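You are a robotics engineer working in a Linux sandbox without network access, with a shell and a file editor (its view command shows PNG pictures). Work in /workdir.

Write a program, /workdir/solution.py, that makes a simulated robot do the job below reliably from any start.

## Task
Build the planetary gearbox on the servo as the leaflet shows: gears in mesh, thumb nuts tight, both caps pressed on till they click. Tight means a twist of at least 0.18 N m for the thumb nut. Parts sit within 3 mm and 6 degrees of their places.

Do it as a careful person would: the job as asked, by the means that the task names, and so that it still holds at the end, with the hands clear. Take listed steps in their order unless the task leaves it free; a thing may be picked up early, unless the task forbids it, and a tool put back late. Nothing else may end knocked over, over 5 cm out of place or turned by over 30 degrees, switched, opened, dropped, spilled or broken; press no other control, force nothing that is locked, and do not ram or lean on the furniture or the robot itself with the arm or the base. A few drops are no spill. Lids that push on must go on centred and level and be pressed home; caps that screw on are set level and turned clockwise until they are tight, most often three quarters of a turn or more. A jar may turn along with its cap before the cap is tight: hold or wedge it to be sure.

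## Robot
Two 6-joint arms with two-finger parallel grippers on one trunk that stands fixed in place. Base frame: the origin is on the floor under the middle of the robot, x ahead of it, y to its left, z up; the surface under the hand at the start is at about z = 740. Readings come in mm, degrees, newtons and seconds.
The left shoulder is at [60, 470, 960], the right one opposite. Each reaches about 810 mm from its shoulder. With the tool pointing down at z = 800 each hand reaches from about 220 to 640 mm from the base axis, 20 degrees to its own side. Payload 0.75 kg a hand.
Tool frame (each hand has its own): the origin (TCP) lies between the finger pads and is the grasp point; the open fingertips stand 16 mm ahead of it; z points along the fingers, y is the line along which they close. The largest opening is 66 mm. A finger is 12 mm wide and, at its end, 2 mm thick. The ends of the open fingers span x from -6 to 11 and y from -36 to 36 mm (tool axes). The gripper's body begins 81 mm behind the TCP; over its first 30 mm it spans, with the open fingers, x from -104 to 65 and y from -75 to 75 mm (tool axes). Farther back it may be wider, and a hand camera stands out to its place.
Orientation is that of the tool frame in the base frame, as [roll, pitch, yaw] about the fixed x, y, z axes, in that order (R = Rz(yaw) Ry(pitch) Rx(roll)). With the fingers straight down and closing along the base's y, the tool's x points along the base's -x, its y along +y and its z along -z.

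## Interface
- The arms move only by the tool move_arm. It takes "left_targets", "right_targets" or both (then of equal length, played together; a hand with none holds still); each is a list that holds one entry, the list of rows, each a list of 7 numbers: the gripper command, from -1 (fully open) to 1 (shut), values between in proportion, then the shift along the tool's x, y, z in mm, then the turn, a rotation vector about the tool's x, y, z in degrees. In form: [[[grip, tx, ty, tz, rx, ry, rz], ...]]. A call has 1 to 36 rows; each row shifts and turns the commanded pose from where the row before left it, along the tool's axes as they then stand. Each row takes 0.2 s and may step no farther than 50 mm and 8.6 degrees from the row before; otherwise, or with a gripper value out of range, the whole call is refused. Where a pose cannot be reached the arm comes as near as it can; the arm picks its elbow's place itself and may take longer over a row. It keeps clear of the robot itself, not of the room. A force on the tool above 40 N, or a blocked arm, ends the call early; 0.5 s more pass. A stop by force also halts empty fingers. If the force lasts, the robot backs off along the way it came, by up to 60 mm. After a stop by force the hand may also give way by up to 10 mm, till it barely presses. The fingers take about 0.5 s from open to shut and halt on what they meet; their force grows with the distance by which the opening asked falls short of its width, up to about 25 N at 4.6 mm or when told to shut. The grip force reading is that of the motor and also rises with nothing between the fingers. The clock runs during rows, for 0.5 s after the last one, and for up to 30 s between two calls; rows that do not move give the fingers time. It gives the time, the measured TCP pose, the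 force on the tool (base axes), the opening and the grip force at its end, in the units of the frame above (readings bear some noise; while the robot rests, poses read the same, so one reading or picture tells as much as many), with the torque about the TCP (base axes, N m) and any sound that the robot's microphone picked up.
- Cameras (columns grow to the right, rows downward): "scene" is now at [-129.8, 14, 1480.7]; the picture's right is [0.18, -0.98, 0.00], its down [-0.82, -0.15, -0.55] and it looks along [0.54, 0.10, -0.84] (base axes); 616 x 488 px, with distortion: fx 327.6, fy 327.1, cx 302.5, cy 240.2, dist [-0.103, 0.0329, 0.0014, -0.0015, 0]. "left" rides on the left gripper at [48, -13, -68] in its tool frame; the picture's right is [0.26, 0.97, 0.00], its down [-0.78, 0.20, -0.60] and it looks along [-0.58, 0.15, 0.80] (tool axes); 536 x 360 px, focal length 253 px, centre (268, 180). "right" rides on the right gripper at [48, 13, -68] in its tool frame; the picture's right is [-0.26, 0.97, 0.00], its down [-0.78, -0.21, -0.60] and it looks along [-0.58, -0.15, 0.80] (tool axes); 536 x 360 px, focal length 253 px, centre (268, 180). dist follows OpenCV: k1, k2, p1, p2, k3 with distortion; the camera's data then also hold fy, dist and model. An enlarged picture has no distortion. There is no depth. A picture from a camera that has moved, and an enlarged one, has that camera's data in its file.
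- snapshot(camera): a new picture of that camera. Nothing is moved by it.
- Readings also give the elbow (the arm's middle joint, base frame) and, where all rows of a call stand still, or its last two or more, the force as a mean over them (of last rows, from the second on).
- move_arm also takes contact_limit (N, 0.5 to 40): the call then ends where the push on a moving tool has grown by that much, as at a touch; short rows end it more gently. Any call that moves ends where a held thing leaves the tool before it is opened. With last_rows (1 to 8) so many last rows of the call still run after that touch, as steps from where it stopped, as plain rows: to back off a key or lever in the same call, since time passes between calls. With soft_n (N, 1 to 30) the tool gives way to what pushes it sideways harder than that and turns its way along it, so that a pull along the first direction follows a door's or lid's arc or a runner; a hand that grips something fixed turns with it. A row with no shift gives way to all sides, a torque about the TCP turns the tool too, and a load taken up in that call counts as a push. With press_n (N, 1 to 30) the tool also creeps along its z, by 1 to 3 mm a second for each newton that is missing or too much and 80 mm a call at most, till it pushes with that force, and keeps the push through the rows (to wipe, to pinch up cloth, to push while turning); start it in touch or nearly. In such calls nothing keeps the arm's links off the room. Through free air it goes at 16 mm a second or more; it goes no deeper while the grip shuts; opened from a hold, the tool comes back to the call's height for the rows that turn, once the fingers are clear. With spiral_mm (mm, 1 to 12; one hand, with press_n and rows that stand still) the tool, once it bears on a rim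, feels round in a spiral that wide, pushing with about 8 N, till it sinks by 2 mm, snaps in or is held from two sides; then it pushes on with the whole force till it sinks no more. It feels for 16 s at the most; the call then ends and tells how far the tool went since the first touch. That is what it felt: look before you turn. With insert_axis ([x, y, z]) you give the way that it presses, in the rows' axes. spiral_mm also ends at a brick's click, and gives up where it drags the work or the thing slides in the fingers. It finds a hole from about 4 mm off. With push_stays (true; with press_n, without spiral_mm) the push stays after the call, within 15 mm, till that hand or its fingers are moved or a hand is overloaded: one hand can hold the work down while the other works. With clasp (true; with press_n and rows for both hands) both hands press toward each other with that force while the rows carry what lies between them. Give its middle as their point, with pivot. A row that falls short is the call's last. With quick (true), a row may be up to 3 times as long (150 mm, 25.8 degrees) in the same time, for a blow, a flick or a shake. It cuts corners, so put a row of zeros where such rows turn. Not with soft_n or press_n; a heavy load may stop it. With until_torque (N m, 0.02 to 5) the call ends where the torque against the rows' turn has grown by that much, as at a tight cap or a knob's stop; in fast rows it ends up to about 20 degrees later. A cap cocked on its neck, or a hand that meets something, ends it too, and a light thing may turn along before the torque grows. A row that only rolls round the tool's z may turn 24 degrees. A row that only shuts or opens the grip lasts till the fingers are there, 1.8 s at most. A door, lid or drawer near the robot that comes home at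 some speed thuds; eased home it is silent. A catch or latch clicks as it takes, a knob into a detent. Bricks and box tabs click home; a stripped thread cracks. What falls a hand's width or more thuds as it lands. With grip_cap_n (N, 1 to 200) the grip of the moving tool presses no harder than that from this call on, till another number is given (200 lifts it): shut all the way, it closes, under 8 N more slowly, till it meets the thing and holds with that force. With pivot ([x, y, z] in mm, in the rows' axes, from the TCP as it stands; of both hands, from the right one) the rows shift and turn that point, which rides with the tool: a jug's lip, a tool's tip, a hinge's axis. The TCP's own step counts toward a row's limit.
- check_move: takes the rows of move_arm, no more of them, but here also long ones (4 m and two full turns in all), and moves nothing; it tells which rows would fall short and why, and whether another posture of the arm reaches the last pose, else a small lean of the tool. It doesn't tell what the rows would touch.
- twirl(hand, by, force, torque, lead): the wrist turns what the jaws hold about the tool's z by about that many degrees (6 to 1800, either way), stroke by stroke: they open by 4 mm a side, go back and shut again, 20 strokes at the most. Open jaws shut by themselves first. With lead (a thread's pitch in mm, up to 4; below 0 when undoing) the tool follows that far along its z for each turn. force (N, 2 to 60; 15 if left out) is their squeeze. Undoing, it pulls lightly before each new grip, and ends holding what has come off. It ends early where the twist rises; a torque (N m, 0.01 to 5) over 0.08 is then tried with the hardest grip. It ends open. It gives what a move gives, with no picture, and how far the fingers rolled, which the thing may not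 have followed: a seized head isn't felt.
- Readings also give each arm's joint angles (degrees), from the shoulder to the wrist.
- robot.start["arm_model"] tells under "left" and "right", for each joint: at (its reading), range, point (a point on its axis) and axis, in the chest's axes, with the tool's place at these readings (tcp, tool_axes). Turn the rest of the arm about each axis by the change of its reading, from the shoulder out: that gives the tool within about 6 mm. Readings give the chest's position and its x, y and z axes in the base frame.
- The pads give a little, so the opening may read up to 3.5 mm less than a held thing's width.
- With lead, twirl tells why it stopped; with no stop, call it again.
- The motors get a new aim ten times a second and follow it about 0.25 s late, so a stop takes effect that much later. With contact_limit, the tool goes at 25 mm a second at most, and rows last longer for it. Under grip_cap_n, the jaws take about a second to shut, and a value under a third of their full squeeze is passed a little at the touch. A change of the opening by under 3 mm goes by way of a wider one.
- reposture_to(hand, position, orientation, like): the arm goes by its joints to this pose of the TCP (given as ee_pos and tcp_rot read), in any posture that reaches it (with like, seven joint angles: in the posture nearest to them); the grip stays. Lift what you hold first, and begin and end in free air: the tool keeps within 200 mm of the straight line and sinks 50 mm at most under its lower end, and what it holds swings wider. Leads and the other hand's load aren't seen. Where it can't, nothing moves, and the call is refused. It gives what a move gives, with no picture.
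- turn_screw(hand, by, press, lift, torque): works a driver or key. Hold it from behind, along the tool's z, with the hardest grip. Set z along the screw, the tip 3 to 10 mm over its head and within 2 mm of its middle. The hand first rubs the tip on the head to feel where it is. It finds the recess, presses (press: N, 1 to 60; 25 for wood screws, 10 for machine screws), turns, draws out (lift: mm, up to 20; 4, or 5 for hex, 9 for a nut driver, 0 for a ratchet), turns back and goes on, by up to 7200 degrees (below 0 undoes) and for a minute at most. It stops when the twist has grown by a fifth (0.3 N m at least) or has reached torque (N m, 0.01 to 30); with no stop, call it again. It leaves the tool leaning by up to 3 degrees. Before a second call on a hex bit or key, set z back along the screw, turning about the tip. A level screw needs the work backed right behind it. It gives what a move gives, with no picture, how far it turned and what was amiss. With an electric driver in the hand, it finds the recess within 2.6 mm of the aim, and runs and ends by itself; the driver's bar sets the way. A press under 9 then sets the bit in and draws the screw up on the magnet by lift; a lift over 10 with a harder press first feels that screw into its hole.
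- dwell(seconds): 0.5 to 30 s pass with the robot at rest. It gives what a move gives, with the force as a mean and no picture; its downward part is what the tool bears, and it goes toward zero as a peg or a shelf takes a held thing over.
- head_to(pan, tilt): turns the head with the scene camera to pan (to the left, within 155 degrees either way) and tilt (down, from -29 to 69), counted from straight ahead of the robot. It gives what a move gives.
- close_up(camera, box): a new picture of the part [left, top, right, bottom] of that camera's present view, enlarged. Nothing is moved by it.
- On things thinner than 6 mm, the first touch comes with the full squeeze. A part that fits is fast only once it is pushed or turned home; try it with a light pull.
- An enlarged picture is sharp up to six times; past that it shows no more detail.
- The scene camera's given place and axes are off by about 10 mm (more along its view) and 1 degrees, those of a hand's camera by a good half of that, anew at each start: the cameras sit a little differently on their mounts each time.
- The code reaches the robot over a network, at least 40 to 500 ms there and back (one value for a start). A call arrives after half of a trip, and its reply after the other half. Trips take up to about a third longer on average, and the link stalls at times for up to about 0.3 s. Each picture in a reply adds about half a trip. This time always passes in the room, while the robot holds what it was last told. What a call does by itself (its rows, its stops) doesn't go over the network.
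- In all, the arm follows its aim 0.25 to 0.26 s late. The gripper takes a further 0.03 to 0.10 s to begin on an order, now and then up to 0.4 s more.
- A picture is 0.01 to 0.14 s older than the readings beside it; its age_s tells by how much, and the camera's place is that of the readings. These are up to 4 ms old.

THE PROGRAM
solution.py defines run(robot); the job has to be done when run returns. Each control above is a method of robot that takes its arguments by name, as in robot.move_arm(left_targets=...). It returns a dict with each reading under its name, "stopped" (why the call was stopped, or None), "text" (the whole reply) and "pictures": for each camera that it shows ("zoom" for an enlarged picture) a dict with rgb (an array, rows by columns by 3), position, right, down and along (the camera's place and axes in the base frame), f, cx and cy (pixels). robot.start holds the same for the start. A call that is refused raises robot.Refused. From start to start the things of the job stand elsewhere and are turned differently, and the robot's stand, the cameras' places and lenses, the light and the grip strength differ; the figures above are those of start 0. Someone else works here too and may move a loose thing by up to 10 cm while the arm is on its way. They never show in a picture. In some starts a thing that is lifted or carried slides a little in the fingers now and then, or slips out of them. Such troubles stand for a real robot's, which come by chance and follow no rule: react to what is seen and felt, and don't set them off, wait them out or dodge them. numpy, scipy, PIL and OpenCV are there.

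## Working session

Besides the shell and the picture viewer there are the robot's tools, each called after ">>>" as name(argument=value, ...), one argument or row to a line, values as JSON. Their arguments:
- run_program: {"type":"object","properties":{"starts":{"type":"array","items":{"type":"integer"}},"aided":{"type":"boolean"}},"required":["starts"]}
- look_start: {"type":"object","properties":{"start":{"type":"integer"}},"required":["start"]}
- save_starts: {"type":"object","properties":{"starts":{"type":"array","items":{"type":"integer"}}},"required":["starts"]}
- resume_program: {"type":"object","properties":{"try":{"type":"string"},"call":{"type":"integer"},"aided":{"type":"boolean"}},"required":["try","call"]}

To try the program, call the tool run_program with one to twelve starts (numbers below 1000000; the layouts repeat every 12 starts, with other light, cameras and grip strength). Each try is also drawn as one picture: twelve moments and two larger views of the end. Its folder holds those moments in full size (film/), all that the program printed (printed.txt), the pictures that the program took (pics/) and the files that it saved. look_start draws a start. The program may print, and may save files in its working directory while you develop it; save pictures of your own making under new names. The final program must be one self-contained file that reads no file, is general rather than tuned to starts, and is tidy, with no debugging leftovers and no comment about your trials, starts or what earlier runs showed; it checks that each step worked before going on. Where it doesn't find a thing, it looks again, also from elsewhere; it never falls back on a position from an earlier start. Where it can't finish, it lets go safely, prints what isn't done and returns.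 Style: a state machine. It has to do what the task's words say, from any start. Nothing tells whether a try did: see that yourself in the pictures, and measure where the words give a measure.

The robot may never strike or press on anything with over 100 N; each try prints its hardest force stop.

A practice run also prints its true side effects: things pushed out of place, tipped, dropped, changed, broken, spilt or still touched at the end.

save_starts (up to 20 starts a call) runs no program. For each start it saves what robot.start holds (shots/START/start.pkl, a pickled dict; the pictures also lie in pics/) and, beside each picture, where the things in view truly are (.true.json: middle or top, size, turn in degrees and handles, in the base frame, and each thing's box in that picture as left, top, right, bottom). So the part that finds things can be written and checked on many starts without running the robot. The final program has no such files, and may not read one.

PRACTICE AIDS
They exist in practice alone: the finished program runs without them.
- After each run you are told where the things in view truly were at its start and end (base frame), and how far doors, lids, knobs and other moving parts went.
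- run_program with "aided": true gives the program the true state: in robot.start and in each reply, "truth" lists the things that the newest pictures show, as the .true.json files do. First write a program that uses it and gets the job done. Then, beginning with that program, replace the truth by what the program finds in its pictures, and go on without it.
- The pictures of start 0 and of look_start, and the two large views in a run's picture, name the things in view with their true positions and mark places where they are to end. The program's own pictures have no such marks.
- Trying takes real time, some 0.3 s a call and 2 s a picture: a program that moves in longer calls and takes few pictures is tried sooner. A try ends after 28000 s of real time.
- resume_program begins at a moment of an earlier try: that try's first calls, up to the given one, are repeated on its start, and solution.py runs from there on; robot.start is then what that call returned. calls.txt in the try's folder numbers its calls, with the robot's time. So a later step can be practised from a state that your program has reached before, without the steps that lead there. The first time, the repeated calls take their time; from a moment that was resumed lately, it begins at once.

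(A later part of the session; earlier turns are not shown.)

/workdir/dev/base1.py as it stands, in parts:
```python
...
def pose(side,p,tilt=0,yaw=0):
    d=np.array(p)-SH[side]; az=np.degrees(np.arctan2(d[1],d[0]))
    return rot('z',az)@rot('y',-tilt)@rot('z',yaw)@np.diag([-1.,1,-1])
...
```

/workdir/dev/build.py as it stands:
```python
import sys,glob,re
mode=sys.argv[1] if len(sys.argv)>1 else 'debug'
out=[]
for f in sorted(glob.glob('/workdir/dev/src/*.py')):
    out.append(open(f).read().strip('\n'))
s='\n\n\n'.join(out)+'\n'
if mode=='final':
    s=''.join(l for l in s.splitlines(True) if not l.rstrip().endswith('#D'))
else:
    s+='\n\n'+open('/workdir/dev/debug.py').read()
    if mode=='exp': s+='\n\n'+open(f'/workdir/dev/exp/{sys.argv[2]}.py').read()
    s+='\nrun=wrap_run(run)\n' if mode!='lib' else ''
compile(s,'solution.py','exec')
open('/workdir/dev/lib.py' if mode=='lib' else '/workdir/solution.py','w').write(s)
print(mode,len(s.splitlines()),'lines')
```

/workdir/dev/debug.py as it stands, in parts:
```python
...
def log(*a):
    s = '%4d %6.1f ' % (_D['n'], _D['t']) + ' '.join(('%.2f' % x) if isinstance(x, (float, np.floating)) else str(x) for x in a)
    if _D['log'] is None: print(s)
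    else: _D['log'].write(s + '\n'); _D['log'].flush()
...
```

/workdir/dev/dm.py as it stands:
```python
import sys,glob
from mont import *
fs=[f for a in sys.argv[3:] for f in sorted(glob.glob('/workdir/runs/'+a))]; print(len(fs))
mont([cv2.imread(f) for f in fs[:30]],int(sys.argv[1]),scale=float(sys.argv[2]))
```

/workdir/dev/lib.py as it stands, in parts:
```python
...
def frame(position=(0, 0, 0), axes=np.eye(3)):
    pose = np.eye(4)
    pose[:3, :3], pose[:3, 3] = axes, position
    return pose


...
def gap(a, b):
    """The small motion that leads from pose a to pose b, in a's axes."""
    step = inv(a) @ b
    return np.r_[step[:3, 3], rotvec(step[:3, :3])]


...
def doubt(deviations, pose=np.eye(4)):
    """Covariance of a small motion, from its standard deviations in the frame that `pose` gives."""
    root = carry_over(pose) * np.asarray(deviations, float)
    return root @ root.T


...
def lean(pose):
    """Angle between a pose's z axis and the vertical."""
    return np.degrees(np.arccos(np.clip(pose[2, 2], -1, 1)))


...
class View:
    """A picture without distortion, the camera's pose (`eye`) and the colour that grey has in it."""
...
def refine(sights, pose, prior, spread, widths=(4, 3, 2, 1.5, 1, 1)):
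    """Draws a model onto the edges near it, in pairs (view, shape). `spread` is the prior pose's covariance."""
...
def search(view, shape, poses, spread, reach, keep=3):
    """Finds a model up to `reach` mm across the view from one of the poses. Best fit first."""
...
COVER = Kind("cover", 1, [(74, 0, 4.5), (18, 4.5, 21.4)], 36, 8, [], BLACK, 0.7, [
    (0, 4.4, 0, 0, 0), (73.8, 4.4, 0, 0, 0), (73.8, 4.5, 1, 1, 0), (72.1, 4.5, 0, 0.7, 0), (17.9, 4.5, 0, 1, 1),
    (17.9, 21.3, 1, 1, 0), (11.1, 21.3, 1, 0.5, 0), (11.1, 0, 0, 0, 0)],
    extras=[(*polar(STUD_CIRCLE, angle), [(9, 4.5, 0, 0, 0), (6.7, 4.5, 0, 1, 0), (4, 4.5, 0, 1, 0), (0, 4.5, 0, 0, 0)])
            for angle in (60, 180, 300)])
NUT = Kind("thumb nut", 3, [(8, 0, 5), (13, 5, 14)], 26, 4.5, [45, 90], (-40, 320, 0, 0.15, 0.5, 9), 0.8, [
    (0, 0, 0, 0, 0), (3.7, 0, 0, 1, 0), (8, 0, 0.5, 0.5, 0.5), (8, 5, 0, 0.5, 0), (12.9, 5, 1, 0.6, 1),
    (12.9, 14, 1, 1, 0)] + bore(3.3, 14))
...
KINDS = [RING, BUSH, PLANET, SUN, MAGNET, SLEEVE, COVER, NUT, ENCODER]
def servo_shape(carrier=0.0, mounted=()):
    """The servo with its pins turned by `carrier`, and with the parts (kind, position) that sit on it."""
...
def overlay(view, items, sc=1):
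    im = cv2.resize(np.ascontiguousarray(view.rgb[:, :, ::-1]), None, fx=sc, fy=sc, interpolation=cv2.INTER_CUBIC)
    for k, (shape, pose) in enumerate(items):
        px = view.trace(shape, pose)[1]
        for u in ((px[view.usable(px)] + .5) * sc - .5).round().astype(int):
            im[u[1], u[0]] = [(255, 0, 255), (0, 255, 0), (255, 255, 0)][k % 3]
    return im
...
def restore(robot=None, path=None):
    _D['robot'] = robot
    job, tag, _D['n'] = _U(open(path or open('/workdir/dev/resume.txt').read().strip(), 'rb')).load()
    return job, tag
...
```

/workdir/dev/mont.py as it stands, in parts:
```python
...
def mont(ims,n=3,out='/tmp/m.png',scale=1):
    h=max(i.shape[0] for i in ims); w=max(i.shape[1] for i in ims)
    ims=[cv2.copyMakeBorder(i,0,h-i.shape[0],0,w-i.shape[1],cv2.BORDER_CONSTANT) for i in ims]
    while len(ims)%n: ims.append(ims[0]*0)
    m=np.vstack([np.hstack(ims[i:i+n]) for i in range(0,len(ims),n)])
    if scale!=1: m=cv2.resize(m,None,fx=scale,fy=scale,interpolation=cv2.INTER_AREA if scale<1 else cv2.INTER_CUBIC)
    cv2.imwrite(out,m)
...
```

```bash
cd /workdir/dev; ls /workdir/runs/021_start12/dbg | grep servo | tail -12 | tr '\n' ' '; echo; ls /workdir/runs/021_start13/dbg | grep "servo.jpg" | tr '\n' ' '; echo;  ls /workdir/runs/021_start20/dbg | grep "servo.jpg" | tail -8| tr '\n' ' '; python3 dm.py 3 1 021_start12/dbg/0498_servo.jpg 021_start12/dbg/0586_servo.jpg 021_start13/dbg/0536_servo.jpg 021_start13/dbg/0635_servo.jpg '021_start20/dbg/05[0-4]*_servo.jpg'
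```

```text
0481_servo.jpg 0481_servo.pkl 0498_servo.jpg 0498_servo.pkl 0571_servo.jpg 0571_servo.pkl 0586_servo.jpg 0586_servo.pkl 0668_servo.jpg 0668_servo.pkl 0703_servo.jpg 0703_servo.pkl 
0067_servo.jpg 0082_servo.jpg 0108_servo.jpg 0119_servo.jpg 0131_servo.jpg 0139_servo.jpg 0154_servo.jpg 0164_servo.jpg 0192_servo.jpg 0202_servo.jpg 0216_servo.jpg 0226_servo.jpg 0241_servo.jpg 0251_servo.jpg 0285_servo.jpg 0299_servo.jpg 0318_servo.jpg 0329_servo.jpg 0342_servo.jpg 0350_servo.jpg 0363_servo.jpg 0373_servo.jpg 0405_servo.jpg 0416_servo.jpg 0452_servo.jpg 0461_servo.jpg 0498_servo.jpg 0513_servo.jpg 0536_servo.jpg 0614_servo.jpg 0635_servo.jpg 0711_servo.jpg 0729_servo.jpg 0808_servo.jpg 0812_servo.jpg 0828_servo.jpg 0859_servo.jpg 0875_servo.jpg 0889_servo.jpg 0904_servo.jpg 0918_servo.jpg 0934_servo.jpg 0948_servo.jpg 0963_servo.jpg 0977_servo.jpg 0992_servo.jpg 1006_servo.jpg 1021_servo.jpg 1035_servo.jpg 1050_servo.jpg 1064_servo.jpg 1080_servo.jpg 1094_servo.jpg 1109_servo.jpg 1123_servo.jpg 1139_servo.jpg 1153_servo.jpg 1169_servo.jpg 1183_servo.jpg 1198_servo.jpg 1212_servo.jpg 1226_servo.jpg 1240_servo.jpg 1255_servo.jpg 1269_servo.jpg 1284_servo.jpg 1298_servo.jpg 1312_servo.jpg 1326_servo.jpg 1341_servo.jpg 1355_servo.jpg 1371_servo.jpg 1385_servo.jpg 1399_servo.jpg 1413_servo.jpg 1427_servo.jpg 1441_servo.jpg 1457_servo.jpg 1471_servo.jpg 1485_servo.jpg 1499_servo.jpg 1515_servo.jpg 1529_servo.jpg 1543_servo.jpg 1591_servo.jpg 1605_servo.jpg 1619_servo.jpg 1635_servo.jpg 1649_servo.jpg 1665_servo.jpg 1679_servo.jpg 1693_servo.jpg 1738_servo.jpg 1750_servo.jpg 
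0452_servo.jpg 0486_servo.jpg 0495_servo.jpg 0510_servo.jpg 0545_servo.jpg 0620_servo.jpg 0655_servo.jpg 0736_servo.jpg 6
```

View /tmp/m.png

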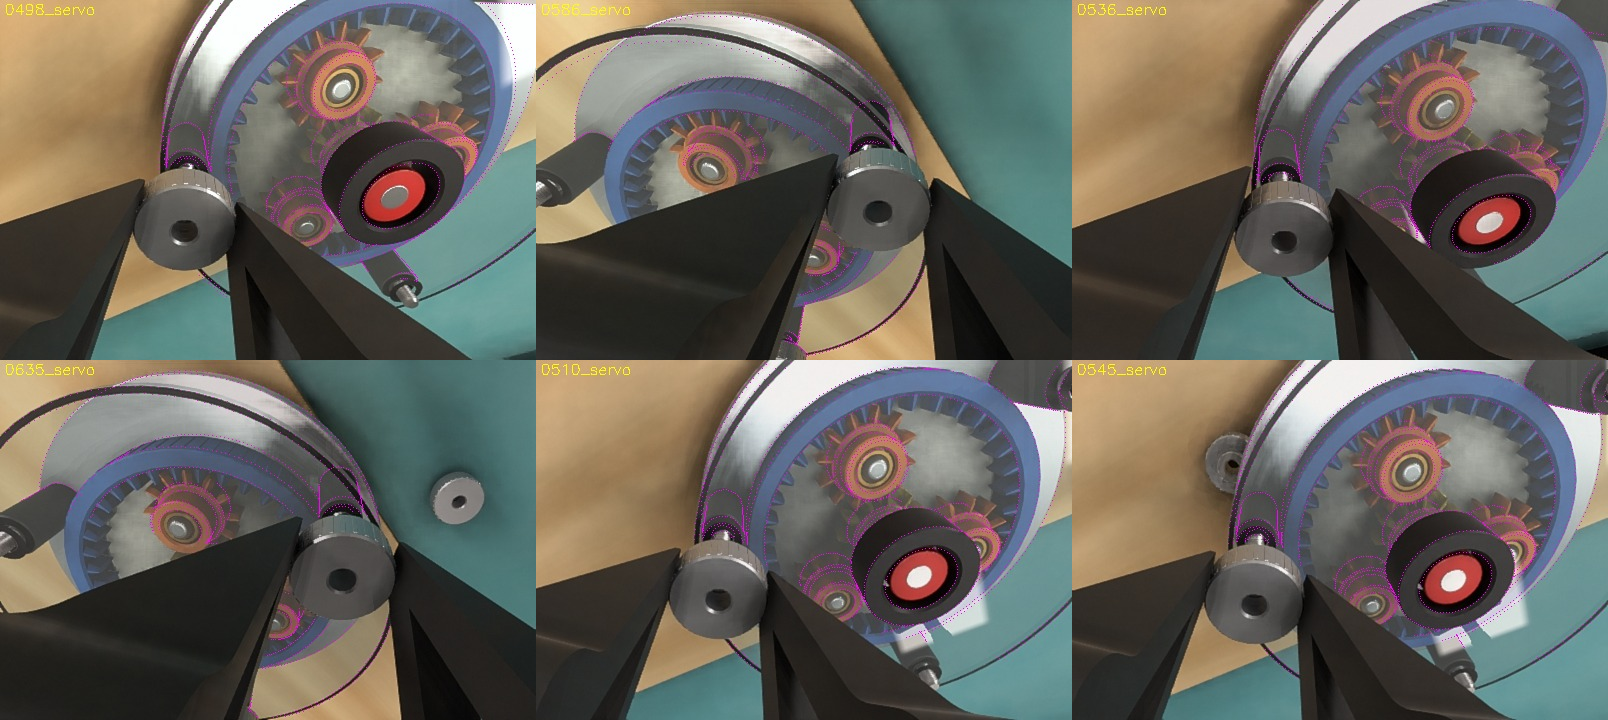

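```bash
cd /workdir/dev; cat t_post.py | head -40; python3 build.py lib; cat > t_cov.py <<'E'
import sys,glob,pickle
from lib import *
import lib
from mont import mont
def load(f):
    d=pickle.load(open(f,'rb')); rgb=cv2.imdecode(d['png'],1)
    v=View(dict(rgb=rgb,f=d['f'],cx=d['centre'][0],cy=d['centre'][1]),d['eye'],np.full(3,180.)); v.free=np.unpackbits(d['free'])[:rgb.shape[0]*rgb.shape[1]].reshape(rgb.shape[:2]); return v,d
K={k.name:k for k in KINDS}
if __name__=='__main__':
  ims=[]
  for f in sorted(glob.glob('/workdir/runs/021_start*/dbg/0[3-8]*_servo.pkl')):
    v,d=load(f); m=[(K[n],p) for n,p in d['mounted']]
    if not any(k is COVER for k,_ in m): continue
    base=servo_shape([x for x in m if x[0] not in(COVER,NUT)])
    base.solids+=[(0,0,18,78,95.4)]
    p=d['poses'][0]
    a=refine([(v,base)],p,p,doubt([3,3,3,1,1,3]))
    pc=a.pose@frame((0,0,74))
    b=search(v,COVER.shape,[pc],doubt([2,2,2,1,1,1]),4)[0]
    print(f[18:36],'%.2f %.2f'%(a.score,b.score),gap(p,a.pose),'cover',gap(pc,b.pose),'z',(v.eye@a.pose)[2,3].round(1),'lean',lean(v.eye@a.pose).round(1))
    ims.append(overlay(v,[(base,a.pose),(COVER.shape,b.pose)]))
  mont(ims[1:3]+ims[6:8],2,scale=1.5)
E
python3 t_cov.py
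```

```text
import sys,glob,pickle
from lib import *
import lib
def loadview(f,grey):
    d=pickle.load(open(f,'rb')); rgb=cv2.imdecode(d['png'],1)
    v=View(dict(rgb=rgb,f=d['f'],cx=d['centre'][0],cy=d['centre'][1]),d['eye'],grey)
    v.free=np.unpackbits(d['free'])[:rgb.shape[0]*rgb.shape[1]].reshape(rgb.shape[:2]); return v,d
def kind(n): return [k for k in KINDS if k.name==n][0]
def job(run):
    fs=sorted(glob.glob(f'/workdir/runs/{run}/ck/*.pkl'),key=lambda f:int(f.split('/')[-1][:-4])); return restore(None,fs[-1])[0]
if __name__=='__main__':
  for run in sys.argv[1:]:
    c=job(run)
    for f in sorted(glob.glob(f'/workdir/runs/{run}/dbg/*part.pkl')):
        v,d=loadview(f,c.left.camera.grey); k=kind(d['kind']); px=v.pixels(place(d['prior'],[[0,0,k.height/2]]))[0]
        a=fit_part(v,k,px,c.bench,20,False); b=fit_part(v,k,px,c.bench,20,True)
        print(f[-13:],k.name,'%.2f %.0f | %.2f %.0f lean %.0f'%(a.score,a.evidence,b.score,b.evidence,lean(b.pose)))
lib 1956 lines
start12/dbg/0498_s 0.47 0.84 [ 0.38  0.52  0.72  0.18 -0.03  0.04] cover [-0.61 -0.52 -1.18 -0.76  0.05  0.  ] z 748.2 lean 0.9
start12/dbg/0571_s 0.42 0.68 [-0.22 -0.4   1.19 -0.39  0.28  0.06] cover [-0.5  -0.41 -0.25 -0.26  0.44 -0.42] z 746.9 lean 0.8
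start12/dbg/0586_s 0.51 0.84 [-0.6   0.15  0.79  0.32  0.46  0.14] cover [-0.55 -1.21 -0.54  0.26  0.08  0.37] z 747.3 lean 0.5
start12/dbg/0668_s 0.48 0.72 [-0.62  0.02  0.36 -0.61  0.68 -0.4 ] cover [-0.48 -1.06 -0.57 -0.1   0.22  0.53] z 747.0 lean 0.4
start12/dbg/0703_s 0.56 0.79 [ 0.4  -0.63  0.92 -0.74 -0.23  0.11] cover [-0.   -0.68 -0.84  0.01  0.15 -0.36] z 747.4 lean 0.3
start13/dbg/0536_s 0.44 0.80 [-0.17 -0.65 -0.52 -0.66  0.18 -1.08] cover [-0.75 -0.04  0.3   1.16  0.63  0.55] z 747.1 lean 1.3
start13/dbg/0614_s 0.47 0.62 [ 0.36 -0.49  0.74 -0.29  0.3  -0.29] cover [-1.02  0.07 -0.24 -0.15  0.03  0.34] z 746.8 lean 0.6
start13/dbg/0635_s 0.54 0.93 [ 0.21 -0.05  0.01 -0.21 -0.17 -0.22] cover [-0.08 -0.33  0.07  0.11  0.64  0.52] z 747.1 lean 0.9
start13/dbg/0711_s 0.46 0.64 [ 0.79 -0.09  0.16 -0.11 -0.76 -0.08] cover [ 0.17 -0.09 -0.27  0.14  1.24  0.35] z 746.6 lean 1.3
start13/dbg/0729_s 0.58 0.77 [ 0.01 -0.54  0.38 -0.55  0.25 -0.05] cover [-0.32 -0.22 -0.45  0.57 -0.56  0.16] z 747.9 lean 0.3
start13/dbg/0808_s 0.44 0.74 [ 0.3  -0.56  0.72 -0.44  0.04  0.31] cover [-0.48 -0.09 -0.81  0.31  0.31 -1.04] z 747.4 lean 0.1
start13/dbg/0812_s 0.47 0.71 [ 0.73  0.05  0.03  0.11 -0.65 -0.04] cover [ 0.17  0.08  0.02 -0.09  1.17  0.12] z 747.5 lean 0.9
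start13/dbg/0828_s 0.50 0.71 [ 0.87  0.13  0.09  0.19 -0.8  -0.02] cover [ 0.29  0.11 -0.02 -0.15  1.71  0.38] z 745.2 lean 1.1
start13/dbg/0859_s 0.47 0.73 [ 0.62  0.19  0.02  0.28 -0.55 -0.05] cover [ 0.29  0.19  0.04 -0.3   1.33 -0.02] z 746.9 lean 0.9
start13/dbg/0875_s 0.48 0.74 [ 1.12  0.09  0.04  0.14 -1.01 -0.05] cover [ 0.26  0.1   0.04 -0.2   1.58  0.35] z 744.9 lean 0.9
start13/dbg/0889_s 0.47 0.74 [ 0.66  0.2  -0.04  0.27 -0.6  -0.06] cover [ 0.2   0.19  0.09 -0.29  1.26  0.17] z 746.7 lean 0.9
start20/dbg/0510_s 0.46 0.84 [-0.59  0.27 -0.02  0.27  0.75 -0.08] cover [-0.6   0.26 -0.08  0.02 -0.56 -0.36] z 746.2 lean 0.7
start20/dbg/0545_s 0.45 0.83 [-0.52  0.14 -0.08  0.21  0.61 -0.01] cover [-0.47  0.31 -0.   -0.04 -0.49 -0.36] z 746.0 lean 0.5
start20/dbg/0620_s 0.49 0.64 [ 0.24  0.17 -0.89  0.16 -0.19  0.02] cover [ 0.38  0.87 -0.25  0.12  0.16 -0.33] z 745.8 lean 0.3
start20/dbg/0655_s 0.55 0.95 [ 0.25 -0.01  0.04  0.3  -0.31  0.2 ] cover [ 0.22  0.61 -0.17  0.03  0.2  -0.39] z 746.1 lean 0.2
start20/dbg/0736_s 0.52 0.68 [ 0.17  0.17  0.15  0.44 -0.14  0.12] cover [-0.09  0.68 -0.46 -0.01  0.63  0.1 ] z 745.7 lean 0.2
```

View /tmp/m.png

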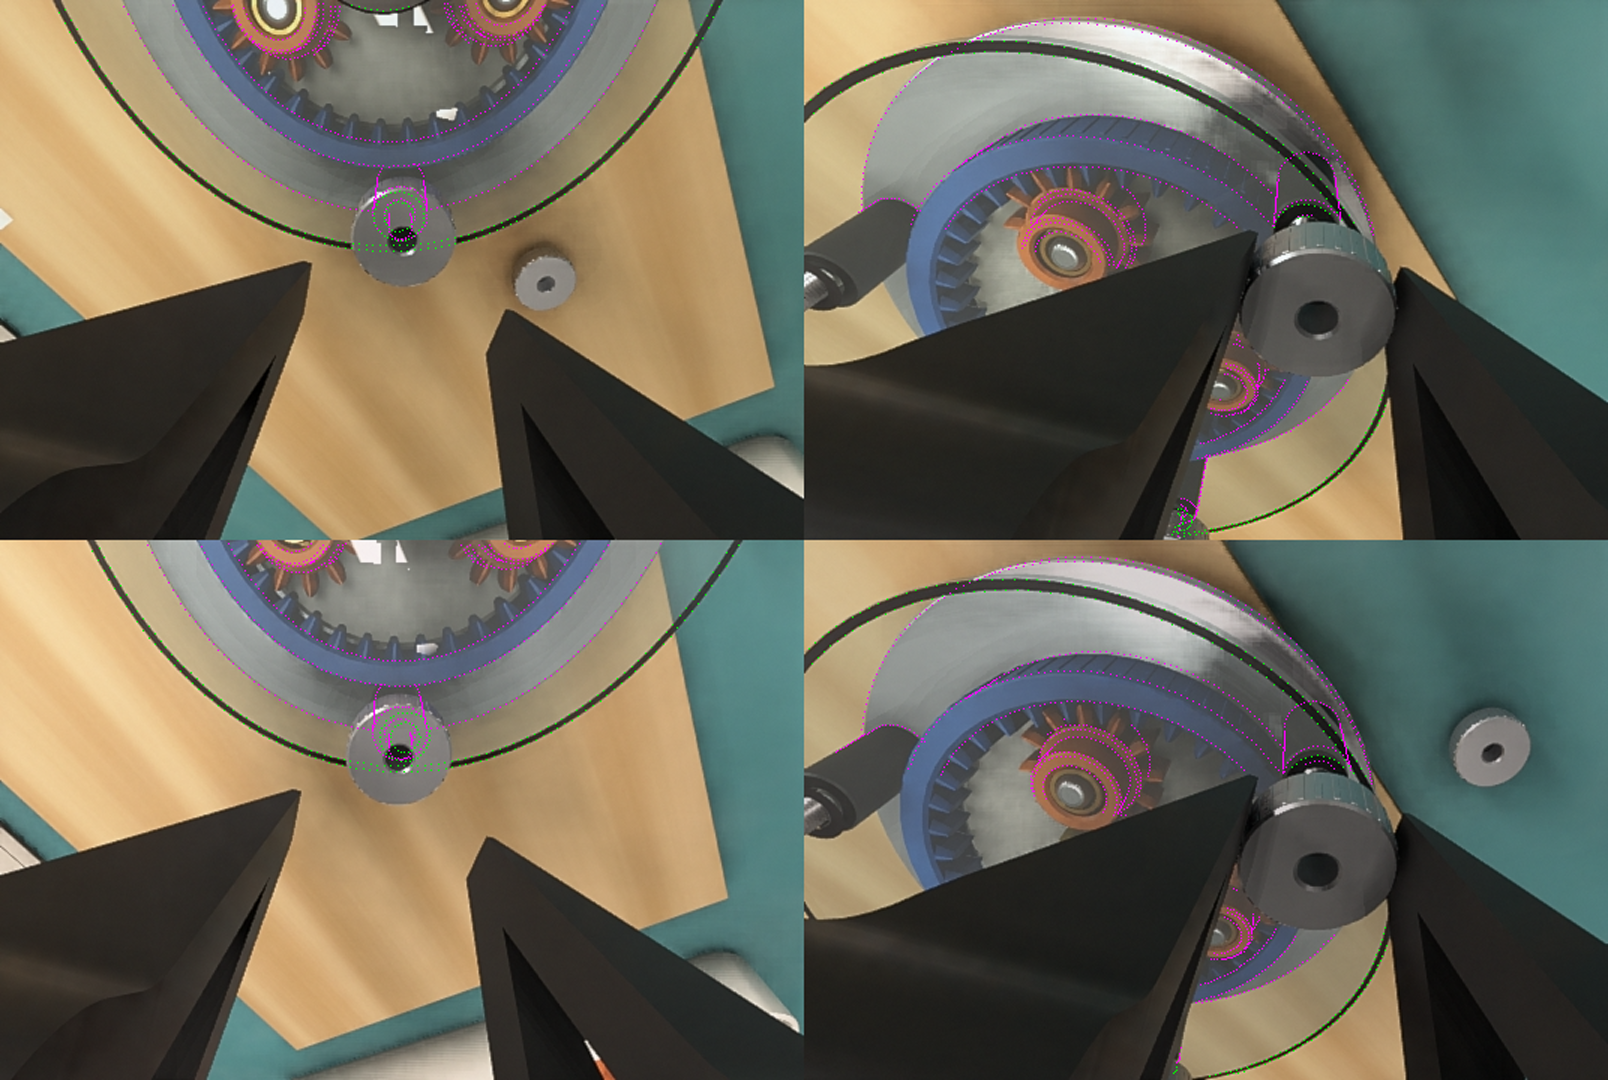

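```bash
cd /workdir/dev; awk '$1>=575 && $1<=591' /workdir/runs/021_start12/log.txt | grep -v "stops so far: 1, the hardest at 40 N$" | cut -c1-170; grep -A14 "^58[78] " /workdir/runs/021_start12/replies.txt | grep -v right_ | cut -c1-420; cat /workdir/runs/021_start*/log.txt | grep "settle" | wc -l
```

```text
 575  944.3 inspect thumb nut 0.73 moved [-0.44 -0.17  1.94] lean 0.20 z 1.72
 576  945.9    settle [-2.44  1.25 -6.85] 0.82 [ 0.1  -0.83 -0.09 -0.17  0.21 -0.15] [ 1  1  1  1 -1  1]
 577  946.9    settle [-0.79 -0.06 -0.03] 0.51 [ 0.11  0.05 -0.11 -0.41 -0.03 -0.02] [ 1 -1  1  1 -1  1]
 578  949.0    settle [-2.34  1.33 -5.75] 0.74 [ 0.06 -0.71 -0.07 -0.01  0.11 -0.26] [ 1  1  1 -1 -1  1]
 579  950.0    settle [ 0.35  1.27 -0.05] 0.22 [ 0.07  0.02 -0.06  0.28  0.06 -0.05] [ 1 -1  1 -1 -1  1]
 580  951.0    settle [-0.3  -0.24  0.25] 0.25 [-0.15  0.1  -0.14  0.3   0.12 -0.27] [ 1 -1  1 -1 -1  1]
 581  952.3 gripped 24.50 33.50 [ 0.5  -0.41 -0.55 -0.2  -0.06  0.07]
 582  954.5 == line_up
 585  959.2 load 0.70 0.69 shift [ 0.15 -0.11  0.63  0.05  0.56  0.03] pose [-0.01  0.   -1.   -0.24 -0.12 21.69]
 586  959.2 servo 0.51 0.41 shift [ 0.34  1.47 -0.94 -0.78 -0.34  0.25]
 587  961.2    settle [-1.76 -0.1  -2.83] 0.76 [ 0.01 -0.46  0.18 -0.38 -0.38  0.35] [ 1  1  1 -1 -1  1]
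 588  962.2   >> move_arm stops so far: 1, the hardest at 40 N | stopped in row 2 (left hand): the force on the tool passed its limit at 40 N (the readings are from after
 588  962.2    settle [-0.81 -1.5  -2.5 ] 0.28 [-0.17 -0.45  0.23 -0.1  -0.04 -0.12] [0 0 0 0 0 0]
 589  963.2    settle [ 3.04 -1.26  9.09] 1.21 [ 0.24  1.    0.23 -0.28 -0.07  0.15] [-1 -1  1  0  0  0]
 590  964.3    settle [0.37 0.75 1.35] 0.39 [ 0.24  0.13  0.06 -0.33 -0.23  0.14] [1 1 1 0 0 0]
 590  964.3 == start_nut
 591  966.3 lower thumb nut 83.00 0.00 foot [ 1.59 -0.55 87.17] lean 0.23 [-0.9  0.6  7.5] 24.00
587 move_arm {'left_targets': [[[1.0, -1.63, 1.63, 9.31, -0.38, -0.29, -0.23], [1.0, -1.33, -0.19, 2.94, 0.31, -0.35, -0.23], [1.0, -0.0, -0.0, -0.0, 0.0, 0.0, 0.0]]]}
time_s: 961.2
left_ee_pos: [409.7, 172.7, 858.8]
left_tcp_rot: [-178.9, -3.8, -135.0]
left_wrist_force: [-2.1, 1.0, 10.8]
left_moment: [0.08, 0.07, -0.02]
left_width: 24.5
left_grasp_force: 33.0
left_joint angles: [38.7, 27.5, 0.0, 90.4, 4.5, 61.5, 81.6]
left_elbow: [209.7, 349.5, 1199.2]
--
588 move_arm {'left_targets': [[[1.0, -3.04, -9.11, -23.1, 3.21, -0.35, -0.23], [1.0, 0.0, -0.0, 0.0, -0.0, -0.0, -0.0]]]}
time_s: 962.2
left_ee_pos: [410.5, 171.4, 859.1]
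left_tcp_rot: [-178.6, -3.5, -134.8]
left_wrist_force: [-0.5, 0.0, -0.1]
left_moment: [0.06, -0.01, -0.03]
left_width: 24.1
left_grasp_force: 33.3
left_joint angles: [38.8, 27.5, 0.0, 90.4, 4.2, 61.1, 82.0]
left_elbow: [209.7, 349.5, 1199.2]
748
```

```bash
cd /workdir/dev; cat > t_trim.py <<'E'
import sys,glob
from lib import *
for run in sys.argv[1:]:
    fs=sorted(glob.glob(f'/workdir/runs/{run}/ck/*.pkl'),key=lambda f:int(f.split('/')[-1][:-4]))
    fs=[f for f in fs if int(f.split('/')[-1][:-4])<850]
    for f in fs[6::9]:
        j,tag=restore(None,f); print(run[-2:],f.split('/')[-1][:-4].rjust(4),j.left.trims[0],j.left.trims[1])
E
python3 t_trim.py 021_start12 021_start13 021_start20
```

```text
12   91 [0. 0. 0. 0. 0. 0.] [0. 0. 0. 0. 0. 0.]
12  137 [ 0.02  0.   -0.17  0.    0.    0.  ] [0.   0.14 0.   0.   0.   0.  ]
12  191 [0.04 0.03 0.08 0.   0.   0.  ] [-0.08  0.    0.04  0.    0.    0.  ]
12  244 [ 0.04 -0.13 -0.05  0.    0.    0.  ] [-0.06  0.08  0.13  0.    0.    0.  ]
12  295 [ 0.04 -0.08  0.19  0.    0.    0.  ] [-0.06  0.03  0.21  0.    0.    0.  ]
12  344 [ 0.04 -0.08  0.19  0.    0.    0.  ] [-0.05 -0.05  0.13  0.    0.    0.  ]
12  411 [0.04 0.07 0.19 0.   0.27 0.  ] [ 0.01  0.22 -0.37  0.    0.    0.  ]
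12  476 [ 0.01 -0.03 -0.07  0.    0.27  0.  ] [-0.02 -0.   -0.16  0.    0.    0.  ]
12  590 [-0.13  0.81  0.04  0.07  0.27  0.  ] [0.05 0.36 0.1  0.   0.14 0.  ]
12  717 [ 0.03  0.63  0.03 -0.11  0.06  0.  ] [-0.12 -0.02  0.11 -0.03  0.05  0.02]
12  778 [ 0.03  0.31 -0.31 -0.11  0.31  0.  ] [-1.2  -0.03  0.   -0.03  0.05 -0.32]
12  835 [ 0.03  0.45  0.26 -0.11  0.14  1.2 ] [-1.2   0.14  0.49 -0.03 -0.21 -0.32]
13   93 [ 0.   -0.08  0.    0.    0.    0.  ] [ 0.03  0.   -0.11  0.    0.    0.  ]
13  150 [-0.01 -0.15  0.33  0.   -0.31  0.  ] [-0.06 -0.06  0.11  0.    0.    0.  ]
13  203 [-0.09  0.05  0.02  0.    0.07  0.  ] [-0.1   0.11 -0.38  0.    0.    0.  ]
13  262 [0.02 0.03 0.78 0.   0.07 0.  ] [-0.   -0.63  0.43  0.   -0.35  0.  ]
13  330 [-0.15  0.26 -0.01  0.2   0.01  0.  ] [-0.04  0.06 -0.54  0.   -0.43  0.  ]
13  383 [-0.05  0.26 -0.13  0.2  -0.38  0.  ] [-0.1   0.28 -0.18  0.06 -0.43  0.  ]
13  454 [-0.1   0.14  0.07  0.2  -0.53  0.  ] [-0.09 -0.18  0.41  0.06 -0.46  0.  ]
13  531 [-0.07  0.46  0.34  0.2   0.07  0.  ] [-0.04 -0.07  0.03  0.11 -0.53  0.  ]
13  712 [ 0.06  0.64  0.3   0.2  -0.18  0.  ] [ 0.11  0.04  0.    0.   -0.07  0.13]
13  847 [-0.06  1.05 -0.12  0.2  -0.02  0.  ] [ 0.06 -0.01  0.   -0.   -0.02  0.1 ]
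20   81 [0.09 0.04 0.   0.   0.   0.  ] [-0.09  0.01  0.19  0.    0.    0.  ]
20  156 [-0.02 -0.14 -0.04  0.    0.    0.  ] [-0.03  0.05  0.12  0.    0.    0.  ]
20  214 [-0.03 -0.2   0.01  0.    0.    0.  ] [-0.05 -0.    0.09  0.    0.    0.  ]
20  271 [ 0.01  0.2  -0.21  0.    0.11  0.  ] [-0.05  0.16 -0.34  0.    0.    0.  ]
20  328 [ 0.07  0.03  0.08  0.   -0.12  0.  ] [ 0.02 -0.07 -0.07  0.    0.    0.  ]
20  382 [ 0.04  0.29 -0.16  0.   -0.12  0.  ] [ 0.02 -0.11 -0.13  0.    0.    0.  ]
20  444 [ 0.04 -0.12  0.32  0.   -0.23  0.  ] [-0.05 -0.17  0.11  0.    0.    0.  ]
20  506 [ 0.1  -0.12 -0.1   0.   -0.06  0.  ] [ 0.06 -0.13  0.2   0.    0.    0.  ]
20  619 [ 0.01  0.94 -0.08  0.   -0.06  0.  ] [0.04 0.3  0.26 0.   0.15 0.  ]
20  749 [-0.    0.67  0.16  0.   -0.06  0.  ] [-0.06 -0.05  0.35  0.    0.07  0.  ]
20  818 [-0.    0.67  0.16  0.   -0.06  0.  ] [-0.06 -0.05  0.35  0.    0.07  0.  ]
```

```bash
cd /workdir/dev; cat > t_set.py <<'E'
import sys,re,numpy as np,glob
np.set_printoptions(precision=2,suppress=True,linewidth=200)
lo,hi=int(sys.argv[2]),int(sys.argv[3])
G=[]
for f in glob.glob('/workdir/runs/'+sys.argv[1]+'/log.txt'):
    last=-9;g=None
    for l in open(f):
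        if '   settle' in l:
            n=int(l.split()[0]); v=np.array(re.findall(r'-?\d+\.?\d*',l.split('settle')[1]),float)
            if not lo<=n<hi: continue
            if n==last+1 and g is not None and not fresh: g.append(v)
            else: g=[v]; G.append(g)
            last=n; fresh=False
        elif '>>' not in l: fresh=True
print(len(G),np.bincount([len(g) for g in G]))
for k in range(5):
    a=np.array([g[k] for g in G if len(g)>k])
    if len(a): print(k,len(a),'mean',a[:,:3].mean(0),'rms',np.sqrt((a[:,:3]**2).mean(0)),'joint rms',np.sqrt((a[:,4:10]**2).mean(0)))
a=np.array([g[0] for g in G])
for j in range(6):
    print('q%d'%(j+1),[(h,int((a[:,10+j]==h).sum()),a[a[:,10+j]==h,4+j].mean().round(2),a[a[:,10+j]==h,4+j].std().round(2)) for h in(-1,1)])
E
python3 t_set.py '021*' 0 490; python3 t_set.py '021*' 520 850; awk '$1>=100 && $1<=235' /workdir/runs/021_start20/log.txt | grep "settle\|gripped\|lower\|load" | cut -c1-150
```

```text
129 [ 0 22 36 32 21  8  3  3  2  1  1]
0 129 mean [-0.22  0.15 -0.77] rms [1.2  1.12 1.65] joint rms [0.11 0.2  0.35 0.16 0.32 0.18]
1 107 mean [ 0.11 -0.15 -0.19] rms [1.29 0.96 1.36] joint rms [0.09 0.21 0.36 0.17 0.32 0.21]
2 71 mean [ 0.05 -0.15 -0.09] rms [1.09 1.   1.61] joint rms [0.09 0.22 0.31 0.15 0.29 0.27]
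3 39 mean [-0.16  0.26 -0.41] rms [0.95 1.12 1.85] joint rms [0.1  0.22 0.38 0.14 0.32 0.24]
4 18 mean [ 0.31 -0.33  0.04] rms [1.47 1.4  1.44] joint rms [0.09 0.25 0.6  0.17 0.34 0.24]
q1 [(-1, 78, np.float64(0.02), np.float64(0.1)), (1, 51, np.float64(-0.01), np.float64(0.11))]
q2 [(-1, 2, np.float64(-0.14), np.float64(0.32)), (1, 127, np.float64(-0.02), np.float64(0.2))]
q3 [(-1, 31, np.float64(-0.05), np.float64(0.3)), (1, 98, np.float64(-0.11), np.float64(0.35))]
q4 [(-1, 51, np.float64(0.03), np.float64(0.15)), (1, 77, np.float64(-0.01), np.float64(0.17))]
q5 [(-1, 120, np.float64(0.1), np.float64(0.3)), (1, 9, np.float64(-0.04), np.float64(0.29))]
q6 [(-1, 79, np.float64(0.07), np.float64(0.16)), (1, 50, np.float64(-0.05), np.float64(0.16))]
78 [ 0 16 22 14  9  9  1  3  1  0  1  1  0  0  1]
0 78 mean [-0.18 -0.61  0.34] rms [2.19 2.81 3.84] joint rms [0.29 0.37 0.42 0.26 0.46 0.23]
1 62 mean [-0.17 -0.66  0.25] rms [2.4  2.88 3.09] joint rms [0.32 0.34 0.37 0.24 0.3  0.33]
2 40 mean [-0.48 -0.73  0.35] rms [2.8  2.85 3.55] joint rms [0.35 0.37 0.35 0.22 0.28 0.29]
3 26 mean [-0.95 -0.29 -0.26] rms [3.14 3.11 2.68] joint rms [0.39 0.24 0.35 0.26 0.24 0.29]
4 17 mean [-0.63 -1.44 -0.14] rms [2.99 3.96 1.63] joint rms [0.42 0.3  0.44 0.21 0.31 0.42]
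q1 [(-1, 12, np.float64(-0.25), np.float64(0.65)), (1, 9, np.float64(0.05), np.float64(0.1))]
q2 [(-1, 2, np.float64(0.3), np.float64(0.1)), (1, 19, np.float64(-0.37), np.float64(0.43))]
q3 [(-1, 7, np.float64(-0.21), np.float64(0.49)), (1, 14, np.float64(-0.19), np.float64(0.37))]
q4 [(-1, 15, np.float64(-0.01), np.float64(0.14)), (1, 6, np.float64(-0.13), np.float64(0.12))]
q5 [(-1, 20, np.float64(0.16), np.float64(0.32)), (1, 1, np.float64(-0.14), np.float64(0.0))]
q6 [(-1, 11, np.float64(0.1), np.float64(0.22)), (1, 10, np.float64(0.02), np.float64(0.27))]
 114  182.7    settle [-0.85  1.25 -2.78] 0.16 [ 0.13 -0.03 -0.49 -0.08  0.39  0.18] [-1  1  1  0 -1  1]
 115  184.4    settle [-2.21  0.97 -2.26] 0.55 [ 0.03 -0.08 -0.29  0.03 -0.15 -0.14] [ 1  1 -1 -1 -1  1]
 116  185.4    settle [-1.13  0.61 -2.54] 0.27 [ 0.   -0.11 -0.29  0.08  0.18 -0.15] [ 1  1 -1 -1 -1  1]
 117  186.5    settle [-0.34  0.2  -0.21] 0.25 [-0.05  0.03 -0.11  0.18  0.02 -0.27] [ 1 -1 -1 -1 -1  1]
 118  187.8 gripped 10.30 32.80 [-0.19  0.3  -0.81 -0.27 -0.08 -0.15]
 122  194.3 load 0.76 0.29 shift [-0.33 -0.11  0.19 -0.15  0.91 -0.56] pose [ -0.02   0.    -1.     1.22 -48.6   22.86]
 124  196.4    settle [ 0.2   0.97 -1.06] 0.20 [ 0.12 -0.07 -0.09 -0.04  0.09 -0.05] [-1  1  1 -1 -1  1]
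 125  199.4    settle [-1.67  1.48 -2.03] 0.32 [ 0.07 -0.   -0.43 -0.05  0.15 -0.05] [ 1  1  1 -1 -1  1]
 126  200.5    settle [-0.64  0.89 -1.72] 0.17 [ 0.07 -0.02 -0.34 -0.04  0.31 -0.07] [ 1 -1 -1 -1 -1  1]
 127  201.6    settle [-0.4   0.36 -0.72] 0.25 [ 0.02  0.07 -0.28 -0.01  0.29 -0.22] [ 1 -1 -1 -1 -1  1]
 127  201.6 == lower
 128  203.6 lower ring gear 42.32 0.00 foot [-0.23 -0.21 43.13] lean 0.24 [0.  0.9 3.4] 10.30
 136  213.2    settle [ 1.24 -1.15  0.5 ] 0.20 [-0.03 -0.05  0.24 -0.09 -0.01 -0.  ] [ 1  1  1 -1 -1  1]
 137  215.3    settle [ 0.41 -0.16  0.46] 0.29 [-0.03  0.14 -0.15  0.1   0.29 -0.09] [ 1  1  1 -1 -1  1]
 138  216.5 gripped 10.80 33.00 [ 0.09  0.05  0.05 -0.06 -0.16  0.01]
 142  223.1 load 0.68 0.49 shift [ 0.15  0.21 -0.62 -0.55 -0.34  0.21] pose [ 0.   -0.01 -1.    1.55  0.35 25.34]
 144  225.2    settle [-0.16  1.26 -1.33] 0.31 [ 0.05 -0.13 -0.02  0.15 -0.12  0.04] [-1  1  1  1 -1 -1]
 145  226.2    settle [-1.34 -2.49  1.04] 0.37 [-0.28  0.14 -0.05 -0.05  0.07  0.07] [ 1 -1 -1  1 -1 -1]
 146  227.3    settle [ 2.55 -0.23  1.75] 0.60 [ 0.14  0.13  0.11 -0.03  0.36  0.09] [-1  1 -1  1 -1 -1]
 147  228.4    settle [0.06 1.09 1.73] 0.11 [ 0.12  0.17  0.03 -0.04 -0.3   0.12] [ 1 -1  1  1 -1 -1]
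 148  229.4    settle [ 2.66 -1.25 -0.87] 0.32 [ 0.05 -0.53  0.81 -0.01 -0.06  0.28] [ 1  1 -1  1 -1 -1]
 149  230.5    settle [-1.48  0.01 -1.46] 0.38 [-0.09  0.05 -0.38 -0.    0.18  0.27] [ 1 -1  1  1 -1 -1]
 150  231.5    settle [-1.29  0.4  -1.07] 0.39 [-0.02  0.09 -0.38 -0.07  0.15  0.36] [-1 -1 -1  1 -1 -1]
 150  231.5 == lower
 151  233.6 lower flanged bush 65.94 0.00 foot [ 0.44  0.6  67.23] lean 0.30 [ 0.6 -1.   0.8] 10.80
 152  235.7 lower flanged bush 58.23 0.00 foot [ 0.84  0.13 59.28] lean 0.28 [-0.2 -0.6  0.7] 10.80
 153  237.7 lower flanged bush 50.28 0.00 foot [-0.12  0.29 50.46] lean 0.31 [ 1.2 -0.7  0.6] 10.80
 154  239.3 lower flanged bush 44.50 0.00 foot [ 0.9   0.21 47.71] lean 0.30 [-1.6  1.1  8. ] 10.80
 162  249.8    settle [-0.62 -1.    0.36] 0.30 [-0.12  0.09 -0.07 -0.1   0.18 -0.25] [ 1  1  1  1 -1  1]
 163  251.9    settle [ 1.42 -0.26  0.29] 0.32 [ 0.09 -0.    0.1   0.16  0.08  0.21] [-1  1  1 -1 -1 -1]
 164  252.9    settle [ 0.04 -0.68 -0.22] 0.58 [-0.04  0.01 -0.08 -0.05  0.32  0.53] [ 1  1  1 -1 -1 -1]
 165  254.2 gripped 10.90 33.90 [-0.54 -0.36  0.3  -0.06 -0.25  0.44]
 169  264.0 load 0.68 0.49 shift [-0.42  0.22 -0.97 -0.67 -0.26  0.33] pose [ 0.   -0.01 -1.    1.67  0.39 24.72]
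 171  266.4    settle [1.01 0.63 0.89] 0.39 [ 0.26  0.11 -0.01 -0.32  0.07  0.2 ] [ 1  1  1 -1 -1  1]
 172  267.5    settle [0.91 0.64 0.69] 0.39 [ 0.25  0.1  -0.03 -0.32  0.09  0.19] [ 1  1  1 -1 -1  1]
 173  268.5    settle [ 1.03  0.87 -1.16] 0.32 [ 0.19 -0.12 -0.03 -0.09  0.22 -0.08] [ 1  1  1 -1 -1  1]
 174  269.6    settle [-0.9  -0.67 -0.4 ] 0.18 [-0.19  0.01 -0.11  0.16  0.08 -0.16] [ 1 -1  1 -1 -1  1]
 175  270.6    settle [ 0.14 -0.77  0.59] 0.28 [-0.11  0.13 -0.11  0.1   0.24 -0.15] [-1 -1 -1 -1 -1  1]
 175  270.6 == lower
 176  272.7 lower flanged bush 67.60 0.00 foot [ 0.67 -0.39 71.27] lean 0.41 [-2.   1.   4.2] 10.90
 177  279.4 lower flanged bush 65.27 1.20 foot [-0.03 -0.26 66.79] lean 0.11 [ 1.4 -1.2 -0.9] 10.70
 178  281.4 lower flanged bush 57.79 0.00 foot [-0.13 -0.24 59.84] lean 0.19 [-1.7  1.8  1. ] 10.70
 179  283.4 lower flanged bush 50.84 0.00 foot [-0.25 -0.29 52.29] lean 0.28 [-1.4  0.8  0.7] 10.70
 180  285.3 lower flanged bush 44.50 0.00 foot [-0.12 -0.27 47.34] lean 0.44 [-2.2  1.5  6.1] 10.70
 190  303.9    settle [ 0.97  0.43 -0.89] 0.26 [-0.02 -0.53  0.88  0.2  -0.51 -0.14] [-1  1  1 -1 -1 -1]
 191  306.0    settle [-0.19 -0.73  0.01] 0.23 [-0.01 -0.01  0.02  0.13 -0.2  -0.13] [-1  1  1  1 -1 -1]
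 192  307.2 gripped 10.60 32.70 [ 0.5  -0.44  0.89 -0.08  0.07  0.06]
 196  313.2 load 0.73 0.45 shift [-0.35 -0.16  0.42  0.39 -0.22 -0.1 ] pose [ 0.    0.01 -1.    0.57 -0.26 25.54]
 197  314.9    settle [-0.03 -0.78  0.34] 0.26 [-0.04  0.07 -0.07  0.23 -0.13 -0.05] [-1  1 -1  1 -1  1]
 206  334.5    settle [0.65 0.02 2.29] 0.24 [ 0.14  0.19  0.08 -0.22 -0.23  0.12] [-1  1  1  1 -1  1]
 207  336.7    settle [0.84 0.31 0.76] 0.19 [ 0.1   0.18 -0.22 -0.01  0.18 -0.01] [ 1  1  1 -1 -1  1]
 208  338.0 gripped 10.90 33.10 [ 0.42  1.46 -0.51 -0.23 -0.08 -0.21]
 212  345.4 load 0.67 0.48 shift [-0.04  0.11 -0.95 -0.73 -0.95  0.09] pose [ 0.02 -0.01 -1.    0.85  0.29 25.57]
 214  347.9    settle [0.27 0.35 1.01] 0.35 [ 0.07  0.34 -0.42 -0.05  0.42  0.03] [ 1  1 -1 -1 -1  1]
 214  347.9 == lower
 215  349.9 lower flanged bush 68.01 0.00 foot [-0.21  0.06 69.78] lean 0.30 [ 0.1 -1.   0.4] 10.90
 216  352.0 lower flanged bush 60.78 0.00 foot [-0.35 -0.19 61.74] lean 0.34 [ 0.  -1.   0.9] 10.90
 217  354.1 lower flanged bush 52.74 0.00 foot [ 0.2  -0.41 54.29] lean 0.34 [ 0.5 -0.9  0. ] 10.90
 218  356.1 lower flanged bush 45.29 0.00 foot [-0.09 -0.16 47.89] lean 0.28 [-2.1  2.5  5. ] 10.90
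 226  367.6    settle [ 2.09 -0.7   1.1 ] 0.54 [ 0.15  0.15  0.09 -0.14  0.24  0.04] [ 1  1  1  1 -1  1]
 227  368.7    settle [ 1.7  -0.89  1.01] 0.52 [ 0.07  0.16  0.05 -0.11  0.26 -0.06] [ 1  1  1  1 -1  1]
 228  370.3    settle [0.92 0.19 0.44] 0.65 [ 0.09  0.11 -0.05  0.09  0.19  0.62] [ 1  1  1 -1 -1 -1]
 229  371.6 gripped 18.90 32.70 [-0.11  0.72  0.07 -0.05 -0.05  0.6 ]
 233  378.6 load 0.61 0.70 shift [ 0.61  0.1   0.34 -0.23 -0.42  0.1 ] pose [ 0.01 -0.   -1.    2.11  0.18 30.78]
 235  381.3    settle [-0.66  1.06 -0.3 ] 0.12 [ 0.09  0.28 -0.58 -0.09  0.34  0.18] [-1  1  1  1 -1 -1]
```

```bash
cd /workdir/dev; grep -h "shifted" /workdir/runs/021_start*/log.txt | cut -c1-170 | head -12; awk '$1>=805 && $1<=862' /workdir/runs/021_start13/log.txt | grep -v "stops so far" | cut -c1-200 | head -50; cat /workdir/runs/021_start13/printed.txt | tail -5
```

```text
  75  127.0 shifted [-63.3   53.56   0.  ] [-64.22  51.39   0.95] [ 7.  -5.5 -6.3] [('gearbox s', [477.0, 172.0, 794.0], 0, -90.0)] [('ring gear', [594.0, 288.0, 758.0], 
  77  145.5 shifted [-78.91  66.5    0.  ] [-78.8   63.78   0.65] [ 7.9 -5.1 -6.7] [('gearbox s', [472.0, 183.0, 794.0], 0, -93.0)] [('ring gear', [613.0, 290.0, 758.0], 
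 823 1502.7 shifted [ 56.23 -54.69   0.  ] [ 63.93 -33.18  -0.63] [-11.9  12.9  12. ] [('gearbox s', [531.0, 161.0, 794.0], 0, -101.0)] [('ring gear', [532.0, 161.0, 802.
 870 1579.5 shifted [-13.37 -24.15   0.  ] [-0.29 -0.16  0.06] [-1.6  7.2  5.3] [('gearbox s', [531.0, 161.0, 794.0], 0, -101.0)] [('ring gear', [532.0, 161.0, 802.0], 0,
 899 1633.7 shifted [-12.47 -25.6    0.  ] [-0.06  0.13 -0.1 ] [-11.5  14.3  12.7] [('gearbox s', [530.0, 163.0, 794.0], 0, -102.0)] [('ring gear', [531.0, 163.0, 802.0],
 929 1687.7 shifted [-12.45 -26.47   0.  ] [ 0.28 -0.36 -0.04] [-10.   13.3  12.5] [('gearbox s', [531.0, 163.0, 794.0], 0, -102.0)] [('ring gear', [532.0, 163.0, 802.0],
 958 1740.9 shifted [-13.36 -26.25   0.  ] [ 0.47 -0.22 -0.01] [-7.7 11.8 10.7] [('gearbox s', [531.0, 163.0, 794.0], 0, -102.0)] [('ring gear', [532.0, 163.0, 802.0], 0,
 987 1793.5 shifted [-13.77 -26.36   0.  ] [ 0.23 -0.43  0.05] [-6.5 12.3 10.1] [('gearbox s', [531.0, 163.0, 794.0], 0, -101.0)] [('ring gear', [532.0, 163.0, 802.0], 0,
1016 1846.7 shifted [-13.53 -26.68   0.  ] [ 0.04 -0.13  0.16] [-4.5 10.4  9.5] [('gearbox s', [531.0, 164.0, 794.0], 0, -101.0)] [('ring gear', [532.0, 163.0, 802.0], 0,
1045 1899.7 shifted [-13.37 -26.99   0.  ] [ 0.25 -0.16 -0.16] [-8.9 13.5 12.3] [('gearbox s', [531.0, 164.0, 794.0], 0, -102.0)] [('ring gear', [532.0, 164.0, 802.0], 0,
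1075 1953.4 shifted [-13.6 -27.6   0. ] [-0.68  0.1  -0.02] [-11.6  14.2   8.2] [('gearbox s', [530.0, 165.0, 794.0], 0, -101.0)] [('ring gear', [531.0, 165.0, 802.0], 0,
1104 2005.0 shifted [-12.15 -28.55   0.  ] [ 1.05 -0.76 -0.26] [-10.2  13.6   8.6] [('gearbox s', [530.0, 165.0, 794.0], 0, -101.0)] [('ring gear', [531.0, 165.0, 802.0],
 807 1468.1 == check
 808 1468.1 servo 0.50 0.69 shift [-1.92  0.12 -1.03  0.36 -0.06 -2.31]
 809 1468.1 seated thumb nut 0.63 97.66 0.48 [0.8  0.04 0.31] 0.39
 809 1468.1 [('gearbox s', [467.0, 193.0, 794.0], 0, -98.0)] [('thumb nut', [403.0, 202.0, 834.0], 0, 24.0), ('thumb nut', [491.0, 133.0, 834.0], 0, -117.0)]
 809 1468.1 == decide
 809 1468.1 == shift
 812 1474.6 servo 0.58 0.71 shift [ 0.35 -1.43  1.09  0.14 -0.23  0.8 ]
 817 1487.8 brace [ 439.32 -166.57  758.12] [ 443.3  -162.79  766.1 ] [-7.2 -7.1 19.8]
 818 1491.0    settle [-0.96  0.97 -9.62] 1.03 [ 0.01 -1.15  0.05  0.05  0.11 -0.3 ] [ 1  1 -1 -1 -1  1]
 819 1492.2    settle [-0.58  0.77 -2.87] 0.34 [ 0.01 -0.17 -0.3   0.07  0.34 -0.34] [ 1 -1  1 -1 -1  1]
 820 1493.5    settle [ 1.32 -1.    0.9 ] 0.41 [-0.05 -0.05  0.21  0.12  0.13 -0.41] [ 1 -1 -1 -1 -1  1]
 823 1502.7 shifted [ 56.23 -54.69   0.  ] [ 63.93 -33.18  -0.63] [-11.9  12.9  12. ] [('gearbox s', [531.0, 161.0, 794.0], 0, -101.0)] [('ring gear', [532.0, 161.0, 802.0], 0, -101.0)]
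 828 1509.6 servo 0.57 0.73 shift [-1.35  2.02 -2.34  0.26 -0.26 -2.75]
 828 1509.6 == survey
 833 1520.4 track servo 0.64 1.00 [ 2.82  1.08 -1.34  0.09 -0.35  0.08]
 839 1520.4 survey encoder[ 488. -120.  753.] 0.87; spacer [459. 155. 761.] 0.24;
 839 1520.4 == decide
 839 1520.4 == pick
 839 1520.4 grasp left spacer sleeve [459.22 154.69 761.19] 6.70 24 124.13 land
 842 1531.3 inspect spacer sleeve 0.19 moved [-3.41  7.45  3.87] lean 27.37 z 5.62
 842 1531.3 TROUBLE the spacer sleeve is not where it was seen
 842 1531.3 == recover
 847 1539.1 == survey
 850 1543.7 track servo 0.64 1.00 [ 2.82  1.06 -1.33  0.08 -0.35  0.07]
 856 1543.7 survey encoder[ 488. -120.  753.] 0.87;
 856 1543.7 == decide
 856 1543.7 == shift
 859 1554.2 servo 0.56 0.69 shift [ 0.78 -0.31  1.78  0.22 -0.15 -0.03]
```

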